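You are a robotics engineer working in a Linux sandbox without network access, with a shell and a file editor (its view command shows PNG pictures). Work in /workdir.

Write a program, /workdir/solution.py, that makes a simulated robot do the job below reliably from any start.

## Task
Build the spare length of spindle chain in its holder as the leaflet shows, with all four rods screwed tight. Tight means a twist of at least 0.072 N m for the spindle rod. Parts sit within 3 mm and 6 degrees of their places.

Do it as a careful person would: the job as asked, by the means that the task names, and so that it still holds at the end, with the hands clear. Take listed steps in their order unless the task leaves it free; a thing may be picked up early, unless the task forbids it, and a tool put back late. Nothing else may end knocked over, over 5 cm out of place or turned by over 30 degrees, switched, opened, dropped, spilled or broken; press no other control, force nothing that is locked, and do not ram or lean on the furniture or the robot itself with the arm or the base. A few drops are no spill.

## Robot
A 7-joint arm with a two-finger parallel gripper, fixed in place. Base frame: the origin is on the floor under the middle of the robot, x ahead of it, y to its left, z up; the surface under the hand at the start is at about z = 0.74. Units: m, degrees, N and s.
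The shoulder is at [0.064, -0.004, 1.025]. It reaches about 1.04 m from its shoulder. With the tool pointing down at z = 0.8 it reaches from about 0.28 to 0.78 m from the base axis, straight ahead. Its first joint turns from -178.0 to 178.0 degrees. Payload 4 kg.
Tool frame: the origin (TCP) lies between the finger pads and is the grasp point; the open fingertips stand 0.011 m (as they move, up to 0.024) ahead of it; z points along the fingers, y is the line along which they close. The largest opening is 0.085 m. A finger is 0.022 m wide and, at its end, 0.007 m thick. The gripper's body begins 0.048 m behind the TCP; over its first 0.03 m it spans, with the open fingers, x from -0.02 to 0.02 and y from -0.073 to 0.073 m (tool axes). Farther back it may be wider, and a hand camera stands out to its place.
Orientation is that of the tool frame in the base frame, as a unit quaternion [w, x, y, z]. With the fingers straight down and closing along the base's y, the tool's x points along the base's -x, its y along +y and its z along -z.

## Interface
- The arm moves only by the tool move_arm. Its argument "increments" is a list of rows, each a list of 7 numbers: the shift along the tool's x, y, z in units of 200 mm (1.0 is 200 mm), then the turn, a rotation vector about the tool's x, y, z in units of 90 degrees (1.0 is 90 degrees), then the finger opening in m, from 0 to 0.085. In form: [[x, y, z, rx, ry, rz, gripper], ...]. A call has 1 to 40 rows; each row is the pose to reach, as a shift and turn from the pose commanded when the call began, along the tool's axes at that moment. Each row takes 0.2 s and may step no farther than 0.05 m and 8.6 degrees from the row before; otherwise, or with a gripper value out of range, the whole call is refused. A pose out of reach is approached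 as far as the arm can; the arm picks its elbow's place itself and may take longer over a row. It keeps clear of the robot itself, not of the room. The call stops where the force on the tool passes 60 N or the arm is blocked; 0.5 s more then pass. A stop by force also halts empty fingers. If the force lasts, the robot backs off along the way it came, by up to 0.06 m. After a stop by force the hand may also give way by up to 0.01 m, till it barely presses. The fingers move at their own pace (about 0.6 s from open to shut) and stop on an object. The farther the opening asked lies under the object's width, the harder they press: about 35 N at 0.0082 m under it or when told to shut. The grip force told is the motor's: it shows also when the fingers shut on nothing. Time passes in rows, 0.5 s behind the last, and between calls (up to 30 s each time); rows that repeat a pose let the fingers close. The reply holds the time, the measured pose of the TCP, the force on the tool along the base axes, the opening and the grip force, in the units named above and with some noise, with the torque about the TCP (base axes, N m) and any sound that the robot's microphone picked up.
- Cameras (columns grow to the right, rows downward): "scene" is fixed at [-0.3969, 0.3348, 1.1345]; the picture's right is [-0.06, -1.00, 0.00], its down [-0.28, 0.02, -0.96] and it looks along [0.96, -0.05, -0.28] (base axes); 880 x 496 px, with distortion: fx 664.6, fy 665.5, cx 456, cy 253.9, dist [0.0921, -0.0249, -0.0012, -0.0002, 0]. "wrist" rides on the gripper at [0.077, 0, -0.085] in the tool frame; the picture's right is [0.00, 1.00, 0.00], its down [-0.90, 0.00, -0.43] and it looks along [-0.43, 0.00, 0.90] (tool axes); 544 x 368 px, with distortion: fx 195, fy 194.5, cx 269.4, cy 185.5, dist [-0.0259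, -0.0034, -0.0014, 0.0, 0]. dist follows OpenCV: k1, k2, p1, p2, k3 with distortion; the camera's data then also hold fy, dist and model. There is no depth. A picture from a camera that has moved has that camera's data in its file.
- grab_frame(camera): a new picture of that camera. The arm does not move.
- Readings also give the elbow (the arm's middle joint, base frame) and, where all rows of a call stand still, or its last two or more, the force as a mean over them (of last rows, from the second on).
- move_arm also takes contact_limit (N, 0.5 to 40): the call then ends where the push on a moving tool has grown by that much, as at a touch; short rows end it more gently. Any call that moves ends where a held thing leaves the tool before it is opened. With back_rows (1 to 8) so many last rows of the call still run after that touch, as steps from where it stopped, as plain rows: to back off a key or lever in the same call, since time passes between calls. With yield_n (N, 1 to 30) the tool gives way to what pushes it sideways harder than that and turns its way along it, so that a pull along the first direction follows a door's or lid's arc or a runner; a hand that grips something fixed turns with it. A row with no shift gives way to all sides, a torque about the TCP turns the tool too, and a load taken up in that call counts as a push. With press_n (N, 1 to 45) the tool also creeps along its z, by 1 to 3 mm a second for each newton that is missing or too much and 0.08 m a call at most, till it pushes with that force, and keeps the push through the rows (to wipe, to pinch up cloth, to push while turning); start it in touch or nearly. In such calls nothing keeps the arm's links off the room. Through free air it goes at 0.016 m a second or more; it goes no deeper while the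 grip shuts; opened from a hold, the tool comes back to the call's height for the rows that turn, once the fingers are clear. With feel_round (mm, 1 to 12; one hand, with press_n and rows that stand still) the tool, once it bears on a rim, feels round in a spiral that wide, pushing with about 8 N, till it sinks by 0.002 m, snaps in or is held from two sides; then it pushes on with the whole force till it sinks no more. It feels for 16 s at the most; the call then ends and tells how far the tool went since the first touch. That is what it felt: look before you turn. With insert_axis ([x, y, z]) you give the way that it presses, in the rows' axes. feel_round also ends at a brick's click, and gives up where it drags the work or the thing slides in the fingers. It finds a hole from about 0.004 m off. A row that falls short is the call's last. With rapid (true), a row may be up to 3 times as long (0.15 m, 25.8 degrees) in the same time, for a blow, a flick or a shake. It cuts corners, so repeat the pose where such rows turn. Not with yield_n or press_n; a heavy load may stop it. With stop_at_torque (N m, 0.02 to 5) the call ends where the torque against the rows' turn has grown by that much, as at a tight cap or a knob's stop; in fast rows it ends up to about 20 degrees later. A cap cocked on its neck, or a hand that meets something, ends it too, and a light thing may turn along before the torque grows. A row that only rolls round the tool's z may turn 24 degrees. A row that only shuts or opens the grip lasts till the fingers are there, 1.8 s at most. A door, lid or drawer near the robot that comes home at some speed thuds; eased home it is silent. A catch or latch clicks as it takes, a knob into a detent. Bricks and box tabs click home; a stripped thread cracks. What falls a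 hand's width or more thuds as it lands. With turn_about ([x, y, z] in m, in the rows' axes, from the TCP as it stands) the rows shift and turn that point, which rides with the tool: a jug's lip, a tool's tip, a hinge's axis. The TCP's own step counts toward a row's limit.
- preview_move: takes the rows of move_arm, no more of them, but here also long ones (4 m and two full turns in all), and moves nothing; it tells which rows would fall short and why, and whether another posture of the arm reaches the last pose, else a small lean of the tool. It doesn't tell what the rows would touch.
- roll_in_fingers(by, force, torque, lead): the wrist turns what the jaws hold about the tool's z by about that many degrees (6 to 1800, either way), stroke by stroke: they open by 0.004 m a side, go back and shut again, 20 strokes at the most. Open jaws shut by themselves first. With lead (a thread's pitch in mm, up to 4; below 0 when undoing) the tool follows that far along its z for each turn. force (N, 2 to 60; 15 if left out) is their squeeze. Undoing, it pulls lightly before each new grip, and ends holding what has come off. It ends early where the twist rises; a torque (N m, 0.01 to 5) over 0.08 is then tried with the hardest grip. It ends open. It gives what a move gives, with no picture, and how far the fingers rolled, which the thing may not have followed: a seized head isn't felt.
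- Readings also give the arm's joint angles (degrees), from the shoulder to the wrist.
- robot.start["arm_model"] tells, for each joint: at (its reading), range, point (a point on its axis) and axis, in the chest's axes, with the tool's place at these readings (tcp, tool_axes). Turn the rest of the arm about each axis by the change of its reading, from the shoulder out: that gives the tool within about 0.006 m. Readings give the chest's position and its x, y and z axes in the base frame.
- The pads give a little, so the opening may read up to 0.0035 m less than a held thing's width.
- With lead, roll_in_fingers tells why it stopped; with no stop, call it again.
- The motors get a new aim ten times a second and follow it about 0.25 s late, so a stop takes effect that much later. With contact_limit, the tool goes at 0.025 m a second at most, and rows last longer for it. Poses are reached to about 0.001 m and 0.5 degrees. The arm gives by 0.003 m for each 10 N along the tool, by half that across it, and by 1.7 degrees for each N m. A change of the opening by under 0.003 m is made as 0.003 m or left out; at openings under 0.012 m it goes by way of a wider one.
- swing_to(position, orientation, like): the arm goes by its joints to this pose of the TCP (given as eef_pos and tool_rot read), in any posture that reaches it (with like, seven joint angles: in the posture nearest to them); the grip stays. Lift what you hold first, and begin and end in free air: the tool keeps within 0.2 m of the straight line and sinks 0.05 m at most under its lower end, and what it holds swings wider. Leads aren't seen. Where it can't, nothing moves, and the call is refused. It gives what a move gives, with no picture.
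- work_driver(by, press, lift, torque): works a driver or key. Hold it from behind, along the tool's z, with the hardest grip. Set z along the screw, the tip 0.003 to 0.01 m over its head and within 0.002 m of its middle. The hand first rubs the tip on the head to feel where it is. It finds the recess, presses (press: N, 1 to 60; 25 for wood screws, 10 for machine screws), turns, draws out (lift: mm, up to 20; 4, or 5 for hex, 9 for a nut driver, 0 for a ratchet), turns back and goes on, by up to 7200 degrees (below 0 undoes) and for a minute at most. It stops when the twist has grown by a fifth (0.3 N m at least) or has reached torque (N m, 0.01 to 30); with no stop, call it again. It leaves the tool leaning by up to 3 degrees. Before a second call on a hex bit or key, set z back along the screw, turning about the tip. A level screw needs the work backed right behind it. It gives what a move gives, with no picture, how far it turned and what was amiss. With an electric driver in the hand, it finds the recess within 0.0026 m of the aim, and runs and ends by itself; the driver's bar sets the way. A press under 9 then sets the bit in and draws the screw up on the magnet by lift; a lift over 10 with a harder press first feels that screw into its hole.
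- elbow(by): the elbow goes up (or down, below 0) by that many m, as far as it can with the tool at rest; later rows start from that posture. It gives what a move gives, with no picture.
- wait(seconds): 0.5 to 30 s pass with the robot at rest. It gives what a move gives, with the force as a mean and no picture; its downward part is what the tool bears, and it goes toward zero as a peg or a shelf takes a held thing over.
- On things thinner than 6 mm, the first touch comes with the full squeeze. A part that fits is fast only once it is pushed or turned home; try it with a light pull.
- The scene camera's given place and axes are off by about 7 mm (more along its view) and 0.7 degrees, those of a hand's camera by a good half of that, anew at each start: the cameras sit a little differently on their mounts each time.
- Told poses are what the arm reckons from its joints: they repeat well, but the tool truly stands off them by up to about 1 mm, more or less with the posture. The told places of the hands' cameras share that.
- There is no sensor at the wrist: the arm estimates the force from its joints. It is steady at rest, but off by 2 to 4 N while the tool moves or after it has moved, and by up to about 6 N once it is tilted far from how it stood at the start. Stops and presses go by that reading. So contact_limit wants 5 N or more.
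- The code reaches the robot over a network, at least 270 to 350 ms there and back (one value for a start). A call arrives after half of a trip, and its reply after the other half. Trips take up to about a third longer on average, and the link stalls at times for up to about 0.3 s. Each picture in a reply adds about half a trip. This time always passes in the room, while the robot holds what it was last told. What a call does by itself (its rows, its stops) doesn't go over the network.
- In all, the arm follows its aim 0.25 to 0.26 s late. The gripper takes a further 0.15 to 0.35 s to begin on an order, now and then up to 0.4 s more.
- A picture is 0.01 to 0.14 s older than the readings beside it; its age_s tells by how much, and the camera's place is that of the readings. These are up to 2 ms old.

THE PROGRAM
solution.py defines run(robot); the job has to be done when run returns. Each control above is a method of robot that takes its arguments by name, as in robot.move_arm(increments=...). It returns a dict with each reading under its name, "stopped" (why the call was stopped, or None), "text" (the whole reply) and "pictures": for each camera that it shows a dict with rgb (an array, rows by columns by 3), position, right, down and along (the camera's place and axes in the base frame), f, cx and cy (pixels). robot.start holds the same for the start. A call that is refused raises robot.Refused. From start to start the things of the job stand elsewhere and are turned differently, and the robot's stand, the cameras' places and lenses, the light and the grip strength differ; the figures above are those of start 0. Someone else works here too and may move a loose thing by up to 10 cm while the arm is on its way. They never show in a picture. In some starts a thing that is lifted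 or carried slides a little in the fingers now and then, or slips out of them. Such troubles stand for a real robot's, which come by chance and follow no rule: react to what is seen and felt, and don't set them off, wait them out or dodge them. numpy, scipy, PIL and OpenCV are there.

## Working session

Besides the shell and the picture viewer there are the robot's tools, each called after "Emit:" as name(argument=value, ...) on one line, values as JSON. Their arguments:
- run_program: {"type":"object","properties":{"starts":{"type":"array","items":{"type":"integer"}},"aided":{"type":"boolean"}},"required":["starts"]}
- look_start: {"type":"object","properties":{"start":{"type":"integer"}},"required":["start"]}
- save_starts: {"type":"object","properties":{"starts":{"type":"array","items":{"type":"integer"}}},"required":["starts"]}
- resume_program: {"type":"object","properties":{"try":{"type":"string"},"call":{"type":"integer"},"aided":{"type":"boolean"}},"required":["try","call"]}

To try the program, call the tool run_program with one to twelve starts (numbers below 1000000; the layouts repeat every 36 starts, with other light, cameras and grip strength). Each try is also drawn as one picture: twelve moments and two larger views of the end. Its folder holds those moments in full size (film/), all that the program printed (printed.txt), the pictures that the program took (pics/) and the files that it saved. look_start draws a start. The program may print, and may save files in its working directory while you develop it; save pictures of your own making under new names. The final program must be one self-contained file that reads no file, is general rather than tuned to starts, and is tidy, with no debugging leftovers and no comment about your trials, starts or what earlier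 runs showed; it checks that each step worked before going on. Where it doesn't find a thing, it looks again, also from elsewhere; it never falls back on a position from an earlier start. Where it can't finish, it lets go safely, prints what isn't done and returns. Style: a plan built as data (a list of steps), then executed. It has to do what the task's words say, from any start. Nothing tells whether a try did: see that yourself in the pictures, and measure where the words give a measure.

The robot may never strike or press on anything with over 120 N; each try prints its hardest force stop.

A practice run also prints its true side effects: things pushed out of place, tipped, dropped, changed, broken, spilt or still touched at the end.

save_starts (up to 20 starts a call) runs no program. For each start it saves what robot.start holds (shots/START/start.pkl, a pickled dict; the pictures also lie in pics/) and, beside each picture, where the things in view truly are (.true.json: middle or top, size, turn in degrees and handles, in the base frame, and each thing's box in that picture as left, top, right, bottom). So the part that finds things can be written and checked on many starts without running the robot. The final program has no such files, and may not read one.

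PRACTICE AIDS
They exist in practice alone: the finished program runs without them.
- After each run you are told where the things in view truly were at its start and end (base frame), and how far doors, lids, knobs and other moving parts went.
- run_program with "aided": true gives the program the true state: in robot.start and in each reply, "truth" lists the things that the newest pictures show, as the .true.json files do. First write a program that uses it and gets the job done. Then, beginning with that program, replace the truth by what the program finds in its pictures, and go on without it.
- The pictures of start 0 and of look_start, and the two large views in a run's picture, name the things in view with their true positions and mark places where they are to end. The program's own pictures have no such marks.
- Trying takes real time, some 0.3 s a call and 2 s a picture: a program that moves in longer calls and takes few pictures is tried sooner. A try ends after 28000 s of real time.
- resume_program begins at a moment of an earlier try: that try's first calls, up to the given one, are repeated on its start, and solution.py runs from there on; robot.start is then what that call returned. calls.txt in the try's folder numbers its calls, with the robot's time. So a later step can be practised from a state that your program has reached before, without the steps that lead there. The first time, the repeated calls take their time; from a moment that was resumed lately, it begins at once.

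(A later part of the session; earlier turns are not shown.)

```bash
cd /workdir && cat src/d_finder.py src/e_bench.py
```

```text
# ---------------------------------------------------------------- finding things on the bench

class Chart:
    """Views laid over a level grid round a pose, so that what lies at a given height lines up."""

    def __init__(self, views, origin, half_x, half_y, cell):
        self.views, self.origin, self.cell = views, origin, cell
        x, y = np.meshgrid(np.arange(-half_x, half_x, cell), np.arange(-half_y, half_y, cell))
        self.points = origin.out(np.stack([x, y, 0 * x], -1))
        self.layers = {}

    def weight(self, view, points):
        """How much a view counts at each point: near and steep views count most."""
        coarse = points[::4, ::4]
        seen = view.past_hand(coarse, 3 * MM) & view.in_frame(view.project(coarse), 8)
        sight = view.eye.p - coarse
        weight = seen * (sight[..., 2] / length(sight)) ** 2 * (0.2 / length(sight)) ** 2
        return cv2.resize(weight.astype(np.float32), points.shape[1::-1])

    def looks(self, height):
        points = self.points + UP * height
        for view in self.views:
            yield self.weight(view, points), sample(np.dstack([1 - view.bare, view.light, view.warmth]),
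                                                    view.project(points))

    def layer(self, height):
        """Means over the views of cover (0 for bare mat), light and warmth, and where any view sees."""
        if height not in self.layers:
            total, weights = 0, 1e-6
            for weight, values in self.looks(height):
                total, weights = total + weight[..., None] * values, weights + weight
            self.layers[height] = (*np.moveaxis(total / weights[..., None], -1, 0), weights > 0.01)
        return self.layers[height]

    def mean_over(self, image, region, size, yaw=0.0):
        """The mean of a map over region(x, y) (mm, within size), turned by yaw, round each cell."""
        count = int(size * MM / self.cell) + 1
        x, y = np.meshgrid(*[np.arange(-count, count + 1) * self.cell / MM] * 2)
        kernel = region(x * np.cos(yaw) + y * np.sin(yaw), y * np.cos(yaw) - x * np.sin(yaw)).astype(np.float32)
        return cv2.filter2D(np.ascontiguousarray(image, np.float32), -1, kernel / kernel.sum())

    def peaks(self, score, least, apart):
        """Local bests of a score map, best first, as (row, column)."""
        size = 2 * int(apart / self.cell) + 1
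        best = (score >= cv2.dilate(score, np.ones((size, size), np.uint8))) & (score > least)
        return sorted(map(tuple, np.argwhere(best)), key=lambda at: -score[at])

    def best_turned(self, rate, step, period=np.pi):
        """The best score over all yaws of a thing that looks alike after period, and its yaw."""
        yaws = np.arange(0, period - 1e-6, step)
        scores = np.stack([rate(yaw) for yaw in yaws])
        return scores.max(0), yaws[scores.argmax(0)] + self.origin.yaw


def ramp(value, low, high):
    return np.clip((value - low) / (high - low), 0, 1)


def band(inner, outer, half_x=0.0, half_y=0.0):
    """The region between two distances from a point, a line or a rectangle."""
    def region(x, y):
        off = np.hypot(np.maximum(abs(x) - half_x, 0), np.maximum(abs(y) - half_y, 0))
        return (off >= inner) & (off <= outer)
    return region


def spot(at, radius):
    return lambda x, y: np.hypot(x - at, y) <= radius


def holder_candidates(view):
    """Poses at which a picture shows a cool grey slab of the holder's size on the mat."""
    chart = Chart([view], upright([*view.tool.p[:2], SURFACE_GUESS]), 0.6, 0.6, 3 * MM)
    cover, light, warmth, seen = chart.layer(HOLDER_TOP)
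    steel = seen * cover * ramp(light, -0.6, -0.2) * ramp(warmth, 0.25, 0.1) + 0.4 * ~seen
    bare = seen * (1 - cover) + 0.4 * ~seen
    score, yaws = chart.best_turned(lambda yaw: chart.mean_over(steel, band(0, 0, 86, 27), 92, yaw)
                                    * chart.mean_over(bare, band(7, 17, 90, 30), 114, yaw), 5 * DEG)
    return [upright(chart.points[at] + UP * HOLDER_TOP, yaws[at]) for at in chart.peaks(score, 0.35, 0.06)[:3]]


def ring_score(chart, height, bore, radius):
    """How much each cell looks like the middle of a light ring with a dark bore."""
    cover, light, _, seen = chart.layer(height)
    face, size = band(bore + 0.6, radius - 0.8), radius + 7
    contrast = chart.mean_over(light, face, size) - chart.mean_over(light, band(0, bore - 1.2), size)
    covered = chart.mean_over(cover, face, size)
    around = chart.mean_over(cover, band(radius + 2.5, radius + 6), size)
    even = np.min([chart.mean_over(cover, lambda x, y: face(x, y) & (x > abs(y)), size, quarter * np.pi / 2)
                   for quarter in range(4)], 0)
    return seen * ramp(contrast, 0.03, 0.45) * ramp(even, 0.2, 0.8) * ramp(covered - around, 0.1, 0.65)


def plate_score(chart, yaw):
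    """How much each cell looks like the middle of a dark, cool plate on a lighter, warmer rest."""
    cover, light, warmth, seen = chart.layer(REST_HEIGHT + 3 * MM)

    def mean(image, region):
        return chart.mean_over(image, region, 32, yaw)

    def contrast(image, inner, half_x):
        sides = [mean(image, lambda x, y: (abs(x) < half_x) & (abs(y - at) < 2)) for at in (-11, 11)]
        return np.minimum(*sides) - mean(image, inner)

    holes = np.mean([mean(light, spot(x, 2)) for x in ENDS], 0) - mean(light, band(0, 5, 7))
    return (seen * ramp(contrast(light, band(0, 6, HALF_PITCH), 24), 0.1, 0.8) * ramp(holes, -0.2, 0.2)
            * ramp(contrast(warmth, band(0, 5, 7), 12), 0.02, 0.25) * ramp(mean(cover, band(9, 13, 7)), 0.4, 0.8))


def link_score(chart, kind, yaw):
    """How much each cell looks like the middle of a link that stands on the mat."""
    cover, light, _, seen = chart.layer(3 * MM if kind == 'pin link' else 17 * MM)

    def mean(image, region):
        return chart.mean_over(image, region, 32, yaw)

    face = band(0, 5.5, 7)
    body = ramp(mean(cover, band(0, 6, HALF_PITCH)) - mean(cover, band(9, 13, HALF_PITCH)), 0.2, 0.8)
    body *= seen * ramp(mean(cover, face), 0.5, 0.9) * ramp(mean(light, face), 0.75, 0.45)
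    if kind == 'inner link':
        rims = [mean(light, lambda x, y: band(4, 6)(x - at, y)) - mean(light, spot(at, 2.2)) for at in ENDS]
        return body * ramp(np.minimum(*rims), -0.1, 0.15)
    tip_cover, tip_light, _, _ = chart.layer(PIN_HEIGHT - 2 * MM)
    tips = [mean(tip_cover * ramp(tip_light, -0.35, 0.2), spot(x, 2)) for x in ENDS]
    return body * ramp(np.minimum(*tips), 0.0, 0.4)


def rod_score(chart):
    """How much each cell looks like the axis of a black rod that stands in the rack."""
    levels = []
    for height in (0.045, 0.07, 0.095):
        cover, light, _, seen = chart.layer(height)
        dark = seen * cover * ramp(light, -0.15, -0.5)
        levels.append(chart.mean_over(dark, band(0, 3), 16) - 0.7 * chart.mean_over(dark, band(10, 15), 16))
    return ramp(np.min(levels, 0), 0.15, 0.7)


def standing_claims(chart, kind):
    """The spots of a chart that look most like a part of this kind as it is laid out."""
    cover, _, _, seen = chart.layer(3 * MM)
    bare = seen * (1 - cover)
    foot, yaws = np.zeros((2, *cover.shape))
    if kind == 'spindle rod':
        foot, score = ROD_FOOT_IN_RACK * (chart.mean_over(bare, band(10, 15), 16) < 0.4), rod_score(chart)
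    elif kind == 'spindle collar':
        score = ring_score(chart, 22 * MM, 4.0, 10.0)
    elif kind == 'steel bush':
        score = ring_score(chart, 17 * MM, 3.4, 6.5)
    elif kind == 'outer plate':
        foot += REST_HEIGHT
        score, yaws = chart.best_turned(lambda yaw: plate_score(chart, yaw), 10 * DEG)
    else:
        score, yaws = chart.best_turned(lambda yaw: link_score(chart, kind, yaw), 10 * DEG)
    on_mat = ramp(chart.mean_over(bare, band(0, 70), 70), 0.1, 0.35)
    score = cv2.GaussianBlur((score * on_mat).astype(np.float32), (0, 0), 0.7)
    return [Thing(kind, upright(chart.points[at] + UP * foot[at], yaws[at]), score=score[at])
            for at in chart.peaks(score, 0.15, 8 * MM)[:9]]


def rests(kind):
    """The ways in which a dropped part may rest on the mat, each with a shift to its middle."""
    for rest in [FALLEN[kind]] + [Pose()] * (kind not in ('outer plate', 'spindle rod')):
        cloud = rest.out(SHAPES[kind].cloud)
        yield rest, Pose(-(cloud.min(0) + cloud.max(0)) / 2 * [1, 1, 0])


def dropped_claims(now, before, kind):
    """The spots where two charts from the same viewpoints differ by a part of this kind."""
    for rest, middle in rests(kind):
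        cloud, total, weights = (middle @ rest).out(SHAPES[kind].cloud), 0, 1e-6
        height = cloud[:, 2].mean() + 3 * MM
        for (weight, new), (old_weight, old) in zip(now.looks(height), before.looks(height)):
            weight = np.minimum(weight, old_weight)
            change = np.maximum(new[..., 0] - old[..., 0], 1.5 * new[..., 0] * abs(new[..., 1] - old[..., 1]))
            total, weights = total + weight * np.log(np.clip(change, 0.1, 1)), weights + weight
        change = np.exp(total / weights) * (weights > 0.01)

        def mean(inner, outer, yaw):
            def region(x, y):
                gap = footprint_gap(np.stack([x, y], -1) * MM, cloud) / MM
                return (gap >= inner) & (gap <= outer)
            return now.mean_over(change, region, length(cloud[:, :2]).max() / MM + 10, yaw)

        score, yaws = now.best_turned(lambda yaw: ramp(mean(0, 1, yaw) - mean(5, 9, yaw), 0.05, 0.6),
                                      10 * DEG, 2 * np.pi)
        for at in now.peaks(score, 0.1, 12 * MM)[:6]:
            yield Thing(kind, upright(now.points[at], yaws[at]) @ middle @ rest, rest, score[at])


def best_views(views, point, count=3):
    def worth(view):
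        sight = view.eye.p - point
        seen = view.past_hand(point, 4 * MM) and view.in_frame(view.project(point), 12)
        return seen * sight[2] ** 2 / length(sight) ** 4
    return sorted(views, key=worth)[-count:]


def measure(views, thing, far=3):
    """Fit a thing that rests within far (mm) of where it is thought to; returns the match."""
    in_rack = thing.kind == 'spindle rod' and not thing.lying
    thing.pose, match = fit(views, thing.shape, thing.pose, (far, far, 0, 0, 0, 6 * thing.turns),
                            search=((0, far, 0.75), (1, far, 0.75), (5, 9, 3))[:2 + thing.turns], frame=thing.base,
                            above=thing.pose.p[2] + RACK_HEIGHT - ROD_FOOT_IN_RACK if in_rack else -np.inf)
    return match


def locate(views, claim, holder, others):
    """The best fit round a claim of a part that lies free on the mat or is propped on something."""
    mat, hiders = holder.p[2] - HOLDER_TOP, others + [Thing('holder', holder)]
    kind, rod, fits = claim.kind, claim.kind == 'spindle rod', []
    spot, pitch = upright(claim.middle, claim.base.yaw).at_height(mat), 8 if rod else 20
    for rest, middle in rests(kind):
        turns = Thing(kind, rest, rest).turns
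        yaws = (0, 180) if rod else range(0, 360 if kind == 'pin link' else 180, 20) if turns else (0,)
        for yaw, (slope, lift) in product(yaws, ((0, 0), (0, 12), (pitch, 0), (-pitch, 0))[:4 if turns else 2]):
            frame, propped = spot.spun(yaw * DEG) @ Pose(R=turn([0, slope * DEG, 0])), bool(slope or lift)
            thing = Thing(kind, frame @ middle @ rest, rest, propped=propped)
            rise = mat + lift * MM - thing.cloud[:, 2].min()
            search = [(0, 21 if rod else 10.5, 1.5), (1, 9, 1.5)] + [(5, 9, 3)] * turns
            search += [(2, 4, 2), (4, pitch / 3, pitch / 6 if rod else pitch / 3)][:propped * (1 + turns)]
            spread = (12, 8, 5 * propped, 8 * propped * (not thing.shape.round), 10 * propped * turns, 10 * turns)
            thing.pose, match = fit(views, thing.shape, thing.pose.raised(rise), spread, search, frame.raised(rise),
                                    hiders=hiders)
            thing.score = (match - 0.1 * propped) * all(apart(thing, other) for other in others)
            fits.append(thing)
    thing = max(fits, key=lambda thing: thing.score)
    base = upright(thing.base.p, thing.base.yaw)
    if thing.propped and thing.middle[2] < mat + Thing(kind, thing.rest).middle[2] + 4.5 * MM:
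        thing.pose, thing.propped = base.at_height(mat) @ thing.rest, False
    elif thing.propped:
        thing.rest = base.at_height(thing.cloud[:, 2].min()).inverse() @ thing.pose
    return thing


def footprint_gap(points, cloud):
    """The level distance from each point to the nearest point of a cloud."""
    return cKDTree(cloud[:, :2]).query(points[..., :2])[0]


def apart(thing, other):
    """Whether two finds can be two parts, not one part found twice."""
    gaps = footprint_gap(thing.cloud, other.cloud)
    return gaps.mean() > 6 * MM and (thing.fallen or other.fallen or gaps.min() > 2 * MM)


def rated(views, thing):
    """A claim, measured and scored by how well the edges in the views bear it out."""
    match = measure(best_views(views, thing.base.p), thing)
    trust = (0.7 if thing.kind == 'steel bush' else 1) * (1 if match > 0.4 else 0.4)
    thing.score = np.sqrt(thing.score) * match * trust
    return thing


# ---------------------------------------------------------------- keeping clear of things

AMPLE = 12 * MM
SURE = 0.4      # the score from which a find counts as certain


def box_gap(points, boxes):
    """The least distance between points and boxes; below 0 where a point lies inside one."""
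    if not len(points):
        return np.inf
    excess = np.maximum(boxes[:, 0] - points[:, None], points[:, None] - boxes[:, 1])
    return (length(np.maximum(excess, 0)) + np.minimum(excess.max(-1), 0)).min()


def kinds(items):
    return Counter(item.kind for item in items)


class Bench:
    """What stands on the bench: the holder, the loose and the built parts, and all else."""

    def __init__(self, holder, views):
        self.holder = holder
        self.surface = holder.raised(-HOLDER_TOP)
        self.finds, self.loose, self.built, self.missed, self.mishaps = [], [], [], [], []
        self.mat = self.scenery = np.zeros((0, 3))
        self.first_views = views

    def off(self, thing, half):
        """Whether a thing lies outside a rectangle of these half sizes round the holder's middle."""
        return (abs(self.holder.into(thing.middle)[:2]) > half).any()

    def take_stock(self, views, wanted):
        """Find the wanted number of parts of each kind, and what else is in the way."""
        chart = Chart(views, self.surface, 0.5, 0.32, 1.25 * MM)
        claims = [claim for kind in wanted for claim in standing_claims(chart, kind) if self.off(claim, HOLDER_HALF)]
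        for kind, place in self.mishaps:
            now, before = (Chart(each[:len(SURVEY)], place, 0.2, 0.2, 1.25 * MM) for each in (views, self.first_views))
            claims += dropped_claims(now, before, kind) if wanted[kind] else []
        self.finds = [thing for thing in self.loose if measure(best_views(views, thing.base.p), thing, 1.5) > 0.6]
        self.finds += [rated(views, claim) for claim in claims]
        for thing in self.finds:
            thing.score /= 1 + sum(other.kind == thing.kind and length(thing.middle - other.middle) < 8 * MM
                                   for other in self.missed)
        self.choose(views, wanted)

    def choose(self, views, wanted):
        """Take the best of the finds off the chain for the loose parts."""
        self.finds = sorted((thing for thing in self.finds if self.off(thing, CHAIN_HALF)),
                            key=lambda thing: -thing.score)
        self.loose = []
        for thing in self.finds:
            if (thing.score > 0.15 and kinds(self.loose)[thing.kind] < wanted[thing.kind]
                    and all(apart(thing, other) for other in self.loose)):
                self.loose.append(thing)
        self.mat, self.scenery = self.carve(Chart(views, self.surface, 0.6, 0.45, 4 * MM))

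    @property
    def sure(self):
        return [thing for thing in self.loose if thing.score > SURE and not thing.fallen]

    def doubts(self, kind):
        """The likeliest finds of this kind that are not sure, each at a place of its own."""
        def odds(thing):
            near = any(length(thing.middle - place.p) < 0.15 for other, place in self.mishaps if other == kind)
            return thing.score * (1 + 4 * near)

        doubts = []
        for thing in sorted(self.finds, key=odds, reverse=True):
            if (thing.kind == kind and all(apart(thing, other) for other in self.sure)
                    and all(length(thing.middle - other.middle) > 0.02 for other in doubts)):
                doubts.append(thing)
        return doubts[:3]

    def settle_doubt(self, claim, views):
        """Replace the unsure finds round a claim by what near views show there; true if that is a part."""
        near = [thing for thing in self.sure + self.built if length(thing.middle - claim.middle) < 0.12]
        thing = locate(views, claim, self.holder, near)
        note('located', np.round(claim.middle, 3), np.round(thing.middle, 3), thing.score, round(thing.pose.lean / DEG), thing.propped)
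        found = bool(thing.score > 0.45)
        self.finds = [thing] * found + [other for other in self.finds if other in near or other.kind != claim.kind
                                        or length(other.middle - claim.middle) > 0.02]
        self.missed += [claim] * (not found)
        return found

    def note_mishap(self, kind, point):
        """Remember to look for a dropped part of this kind round a point."""
        if all(kind != other or length((place.p - point)[:2]) > 0.1 for other, place in self.mishaps):
            self.mishaps.append((kind, Pose(point).at_height(self.surface.p[2])))

    def carve(self, chart):
        """Points of open mat, and points on what is neither mat nor a known thing nor seen through.

        Narrow patches are taken for low things such as the rack, wide ones for steep slopes
        such as the leaflet; what lies under the plates is no higher than they are.
        """
        def see_through(height):
            return np.any([(weight > 0.003) & (values[..., 0] < 0.3) for weight, values in chart.looks(height)], 0)

        mat = cv2.morphologyEx(see_through(0).astype(np.uint8), cv2.MORPH_OPEN, np.ones((2, 2), np.uint8))
        solid = cv2.fillConvexPoly(np.zeros_like(mat), cv2.convexHull(cv2.findNonZero(mat)), 1) > mat
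        solid &= (abs(self.holder.into(chart.points)[..., :2]) > HOLDER_HALF + 7 * MM).any(-1)
        ceiling = np.maximum(0.035, 2.5 * chart.cell * cv2.distanceTransform(solid.astype(np.uint8), cv2.DIST_L2, 3))
        for thing in self.loose:
            gap = footprint_gap(chart.points, thing.cloud)
            if thing.fallen or thing.base.p[2] < self.surface.p[2] + 2 * MM:
                solid &= gap > 9 * MM
            elif thing.kind == 'outer plate':
                ceiling[gap < 0.04] = REST_HEIGHT
        heights = np.r_[8, 13, 20, 27, 34:220:10] * MM
        levels = []
        for height in heights:
            solid = cv2.morphologyEx((solid & (ceiling >= height) & ~see_through(height)).astype(np.uint8),
                                     cv2.MORPH_OPEN, np.ones((3, 3), np.uint8)) > 0
            levels.append(solid)
        inner = binary_erosion(np.array(levels[:1] + levels))[1:]
        layer, row, column = np.nonzero(np.array(levels) & ~inner)
        open_mat = binary_erosion(mat, iterations=6)[::4, ::4]
        return chart.points[::4, ::4][open_mat], chart.points[row, column] + UP * heights[layer, None]

    def free_spots(self):
        """Spots of open mat, the roomiest near the holder first."""
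        room = np.minimum(footprint_gap(self.mat, self.obstacles()), 0.07)
        return self.mat[np.argsort(0.1 * length(self.mat - self.holder.p) - room)]

    def obstacles(self, but=None):
        face = np.mgrid[-88:89:8, -28:29:7, :1].reshape(3, -1).T * MM
        clouds = [thing.cloud for thing in self.loose + self.built if thing is not but]
        return np.vstack([self.scenery, self.holder.out(HOLDER.cloud), self.holder.out(face), *clouds])


def clearance(obstacles, tool, opening, load=None):
    """How near the hand and its load (a Thing in the tool frame) come to the obstacles."""
    points = tool.into(obstacles)
    x, y, z = points.T
    near = (abs(y) < 0.095) & (z < 0.04) & ((abs(x) < 0.035) | (z < -0.065) & (abs(x) < 0.12))
    gap = box_gap(points[near], hand_boxes(opening))
    if load:
        cloud, points = load.shape.cloud, load.pose.into(points)
        gap = min(gap, box_gap(points[length(points[:, :2]) < 0.04], np.array([[cloud.min(0), cloud.max(0)]])))
    return min(gap, AMPLE)


def route(arm, obstacles, goal, load=None):
    """Waypoints up, across and down to a goal: the lowest way that is clear, else the clearest."""
    start, opening, ways = arm.aim, max(arm.opening, arm.grip), []
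    obstacles = obstacles[length((obstacles - (start.p + goal.p) / 2)[:, :2]) < length(goal.p - start.p) / 2 + 0.3]
    aside = np.cross(UP, level(goal.p - start.p))

    def poses_along(*points):
        return [pose for a, b in zip(points, points[1:]) for pose in arm.way(a, b, 0.015)]

    def room(poses):
        return min(clearance(obstacles, pose, opening, load) for pose in poses)

    def leg_room(end, top):
        """A leg may come as near to things as its lower end already is."""
        return room(poses_along(end, top)) + AMPLE + 1 * MM - room([end])

    for rise in np.arange(0, 0.2, 0.02):
        first, last = (arm.pulled_in(end.at_height(max(start.p[2], goal.p[2]) + rise)) for end in (start, goal))
        legs, straight = min(leg_room(start, first), leg_room(goal, last)), arm.way(first, last)
        for offset in (0, 0.07, -0.07):
            points = [first, arm.pulled_in(straight[len(straight) // 2].shifted(aside * offset)), last]
            poses = poses_along(*points)
            gap = min(legs, room(poses)) - 6 * MM * (not all(map(arm.passes, poses)))
            if gap >= AMPLE:
                return points + [goal]
            ways.append((gap - 0.01 * rise, points + [goal]))
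    gap, points = max(ways, key=lambda way: way[0])
    if gap < 0:
        raise Trouble('there is no clear way')
    return points
```

```bash
cd /workdir && cat src/f_grasp.py src/g_eyes.py; cat dev/stats.py
```

```text
# ---------------------------------------------------------------- choosing a grasp

@dataclass(frozen=True)
class Grip:
    """A way to hold a part, in mm of its base: the width there and where the fingertips lie."""
    width: float
    height: float
    lengthwise: bool = False
    aside: float = 0.0          # along the pads
    across: float = 0.0         # along the line in which they close
    lowest: float = 1.5         # for the low corner of a leaning fingertip
    highest: float = np.inf     # for the middle of a fingertip
    rough: bool = False         # good only for moving the part to a better place

    def tip_height(self, tilt, floor=-np.inf):
        return max(self.height, max(self.lowest, floor) + 11 * np.sin(abs(tilt)))

    def tool(self, tilt, floor=-np.inf):
        """The tool's pose in the part's base; no fingertip goes below floor."""
        yaw = np.pi / 2 * self.lengthwise
        axes = hand_axes(yaw, tilt)
        tips = turn(UP * yaw) @ [self.aside, self.across, self.tip_height(tilt, floor)] * MM
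        return Pose(tips - axes[:, 2] * fingertip(self.width * MM), axes)


SPIGOT, SHAFT = Grip(6, 102, True), Grip(10, 93, True)
GRIPS = {
    'pin link': (Grip(41, 12.5, True, lowest=12.5),),
    'inner link': (Grip(14, 1.5), Grip(14, 1.5, aside=8), Grip(14, 1.5, aside=-8), Grip(49, 1.5, True),
                   Grip(49, 12.2, True)),
    'steel bush': (Grip(13, 6), Grip(13, 6, aside=7), Grip(13, 6, aside=-7)),
    'outer plate': (Grip(49, -5, True, lowest=-5.5, highest=1),),
    'spindle rod': (SPIGOT,),
    'spindle collar': (Grip(20, 8), Grip(20, 14), Grip(20, 8, aside=5), Grip(20, 8, aside=-5)),
}
PRESSES = {
    'pin link': Grip(28, 31, True), 'inner link': Grip(8, 17), 'steel bush': Grip(9, 17),
    'outer plate': Grip(8, 3), 'spindle rod': Grip(0, 133, True), 'spindle collar': Grip(12, 22),
}
LYING_WIDTHS = {'pin link': 41, 'inner link': 49, 'steel bush': 13, 'spindle rod': 10, 'spindle collar': 20}
TILTS = np.array([0, 10, 18, 25, 32, -10, -20]) * DEG
STEEP_TILTS = np.array([55, -40]) * DEG
LOOK_HEIGHT = 45 * MM


@dataclass
class Grasp:
    thing: Thing
    width: float
    spin: float
    within: Pose
    opening: float
    slack: float    # how far short of its depth it still holds
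    rough: bool
    merit: float

    @property
    def tool(self):
        return self.thing.base.spun(self.spin) @ self.within


def hand_fits(arm, bench, tool, opening):
    """Whether the arm reaches a pose and the way down to it, with the hand's body over the mat."""
    return (arm.reaches(tool) and arm.reaches(tool.raised(LOOK_HEIGHT + 10 * MM))
            and lowest_points(tool, opening)[1] > bench.surface.p[2] + AMPLE)


def pinches(thing):
    """Grips round slices of a part just as it lies, with their spins and costs."""
    for spin, aside in product(np.arange(4) * np.pi / 2, range(-64, 65, 4)):
        points = Pose().spun(spin).into(thing.rest.out(thing.shape.cloud)) / MM
        middle, half = points[:, 0].mean(), np.ptp(points[:, 0]) / 2
        piece, core = (points[abs(points[:, 0] - middle - aside) < reach] for reach in (11, 6))
        if abs(aside) < half and len(core) > 8 and np.ptp(piece[:, 1]) < min(60, np.ptp(core[:, 1]) + 1):
            (_, left, low), (_, right, _) = piece.min(0), piece.max(0)
            grip = Grip(right - left, low + 1, aside=middle + aside, across=(left + right) / 2, lowest=low + 0.5,
                        rough=True)
            yield grip, spin, 0.1 * abs(aside) + 2 * (grip.width < half) + 8 * (not thing.fallen)


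def grasps(bench, thing, steep):
    """All ways to take a thing, each with a merit for its plainness.

    Steep grasps lean over the upper end of a lying part, so that a quarter turn stands it up.
    """
    floor = (bench.surface.p[2] - thing.base.p[2]) / MM + 0.5
    if steep:
        holds = [(Grip(LYING_WIDTHS[thing.kind], 1, lowest=0.5), spin, 0) for spin in (0, np.pi)]
    elif thing.fallen:
        holds = pinches(thing)
    else:
        holds = [(grip, spin * DEG, 3 * (rank > 0)) for rank, grip in enumerate(GRIPS[thing.kind])
                 for spin in range(0, 360, 180 if thing.turns else 15)]
        holds += pinches(thing) if thing.kind == 'outer plate' and floor > -1 else []
    for (grip, spin, cost), tilt, play in product(holds, STEEP_TILTS if steep else TILTS, (5, 3)):
        slack = grip.highest - grip.tip_height(tilt, floor)
        grasp = Grasp(thing, grip.width * MM, spin, grip.tool(tilt, floor), (grip.width + 2 * play) * MM,
                      (slack + 1 if slack < np.inf else 3) * MM, grip.rough,
                      (1.5 * (play - 5) - cost - 0.15 * abs(tilt) / DEG * (not steep)) * MM)
        if slack >= 0 and (not steep or thing.kind in EITHER_END_UP or grasp.tool.R[:, 2] @ thing.pose.R[:, 2] < 0):
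            yield grasp


def best_grasp(arm, bench, thing, steep=False, failed=()):
    """The plainest grasp that the arm reaches with room for the open hand, or None.

    Grasps like those that failed (poses of the tool) count for less.  The hand is slimmer than
    its boxes, so a small overlap is allowed as a last resort.
    """
    obstacles = bench.obstacles(but=thing)
    obstacles = obstacles[(length(obstacles - thing.base.p) < 0.3) & (obstacles[:, 2] > thing.base.p[2] + 1 * MM)]
    options, best = list(grasps(bench, thing, steep)), None
    for grasp in options:
        tool = grasp.tool
        grasp.merit -= 0.01 * abs(arm.twist(tool)) / DEG * MM + sum(
            3 * MM + 5 * MM * (length(rotvec(tool.R.T @ other.R)) < 20 * DEG)
            for other in failed if length(other.p - tool.p) < 25 * MM)
    for grasp in sorted(options, key=lambda grasp: -grasp.merit):
        if best and grasp.merit + AMPLE <= best.merit:
            break
        if hand_fits(arm, bench, grasp.tool, grasp.opening):
            room = min(clearance(obstacles, grasp.tool.raised(rise), grasp.opening) for rise in (0, LOOK_HEIGHT))
            grasp.merit += room + 2 * min(room - 2 * MM, 0)
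            if room > (-6 if thing.score > SURE else -2) * MM and (not best or grasp.merit > best.merit):
                best = grasp
    return best


# ---------------------------------------------------------------- looking about

SURVEY_HEIGHT = 0.205
SURVEY = [(along * way, across) for across, way in ((0.09, 1), (-0.11, -1)) for along in (-0.3, -0.1, 0.1, 0.3)]
WIDER_SURVEY = [(along * way, across) for across, way in ((-0.2, 1), (-0.03, -1), (0.13, 1))
                for along in (-0.4, -0.2, 0, 0.2, 0.4)]
CLOSE_LOOKS = np.array([(90, 0), (45, 25), (0, 0), (-45, -12), (-90, 10)]) * DEG


class Eyes:
    """Takes the hand camera to where it can see, and takes the pictures."""

    def __init__(self, robot, arm):
        self.robot, self.arm, self.camera = robot, arm, Camera()

    def view(self, picture):
        self.camera.note_mount(self.arm.pose, picture)
        return View(picture, self.camera, self.arm.opening)

    def look(self):
        return self.view(self.robot.grab_frame(camera='wrist')['pictures']['wrist'])

    def look_down_on(self, spot, z):
        """A view from as nearly over a spot as the arm gets with the tool at height z."""
        self.arm.rise_to(z)
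        outward = (spot - self.arm.shoulder) * [1, 1, 0]
        for pull in np.arange(0, 1, 0.05):
            over = spot - pull * outward * (1 - 0.45 / length(outward))
            for tilt in np.array([20, 30, 10, 0]) * DEG:
                axes = hand_axes(self.arm.bearing(spot), tilt)
                pose = Pose(over - axes @ self.camera.mount.p, axes).at_height(z)
                if self.arm.reaches(pose):
                    self.arm.move(pose, grip=0.085)
                    return self.look()
        raise Trouble('no viewpoint is within reach')

    def find_holder(self):
        """The holder's rough pose, its y axis away from the robot, and a view from over it."""
        view = self.view(self.robot.start['pictures']['wrist'])
        height, bearing = self.arm.pose.p[2], self.arm.bearing(self.arm.pose.p)
        self.arm.straighten()
        for swing in np.array([0, -30, 30, -60, 60, -90, 90]) * DEG:
            for guess in holder_candidates(view):
                view = self.look_down_on(guess.p, SURFACE_GUESS + SURVEY_HEIGHT)
                guess = min(holder_candidates(view) or [guess], key=lambda pose: length(pose.p - guess.p))
                holder, match = sight_holder(view, guess)
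                if match > 0.85:
                    backward = holder.R[:, 1] @ (holder.p - self.arm.shoulder) < 0
                    return holder.spun(np.pi * backward), view
            view = self.look_down_on(upright(self.arm.shoulder, bearing + swing).out([0.5, 0, 0]), height)
        raise Trouble('the holder is not to be seen')

    def survey(self, holder, stations):
        return [self.look_down_on(holder.out([along, across, 0]), holder.p[2] - HOLDER_TOP + SURVEY_HEIGHT)
                for along, across in stations]

    def circle(self, holder):
        """Near views of the holder from all sides, for the calibration."""
        poses = [Pose(holder.p + UP * 0.1, hand_axes(self.arm.bearing(holder.p) + yaw, tilt))
                 for yaw, tilt in CLOSE_LOOKS]
        self.arm.move(poses[0].at_height(self.arm.aim.p[2]))
        return [self.look() for pose in poses if self.arm.reaches(pose) and self.arm.move(pose)]


import sys,glob,re,collections
import numpy as np
st=collections.defaultdict(list)
for r in sorted(sum((glob.glob(f'/workdir/runs/{a}*') for a in sys.argv[1:]),[])):
    try: L=open(r+'/log.txt').read().split('\n')
    except FileNotFoundError: L=open(r+'/printed.txt').read().split('\n')
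    kind=None; n=0; name=r.split('/')[-1]
    for l in L:
        w=l.split()
        if 'STEP' in l: kind=' '.join(w[2:4]); n=0
        elif len(w)>1 and w[1]=='touch': n+=1
        elif len(w)>1 and w[1]=='press': st[kind+' probes'].append(n-1-(kind=='spindle rod')); st[kind+' press'].append(float(w[2]))
        elif len(w)>1 and w[1] in('look','load'):
            m=re.search(r'\[(.*?)\|(.*?)\] ?([\d.]*)',l); p=np.array(m[1].split(),float); a=np.array(m[2].split(),float); q=float(m[3] or 1)
            if np.abs(p).max()>2.4 or np.abs(a).max()>(3.9 if w[1]=='look' else 2.4) or q<0.42: print(name,kind,l[:75])
        elif 'left the tool' in l or 'sound' in l or 'swing_to' in l or 'out of reach' in l: print(name,kind,l[:160])
for k,v in st.items(): print(k,dict(sorted(collections.Counter(v).items())) if 'probes' in k else (min(v),np.median(v),max(v)))
```

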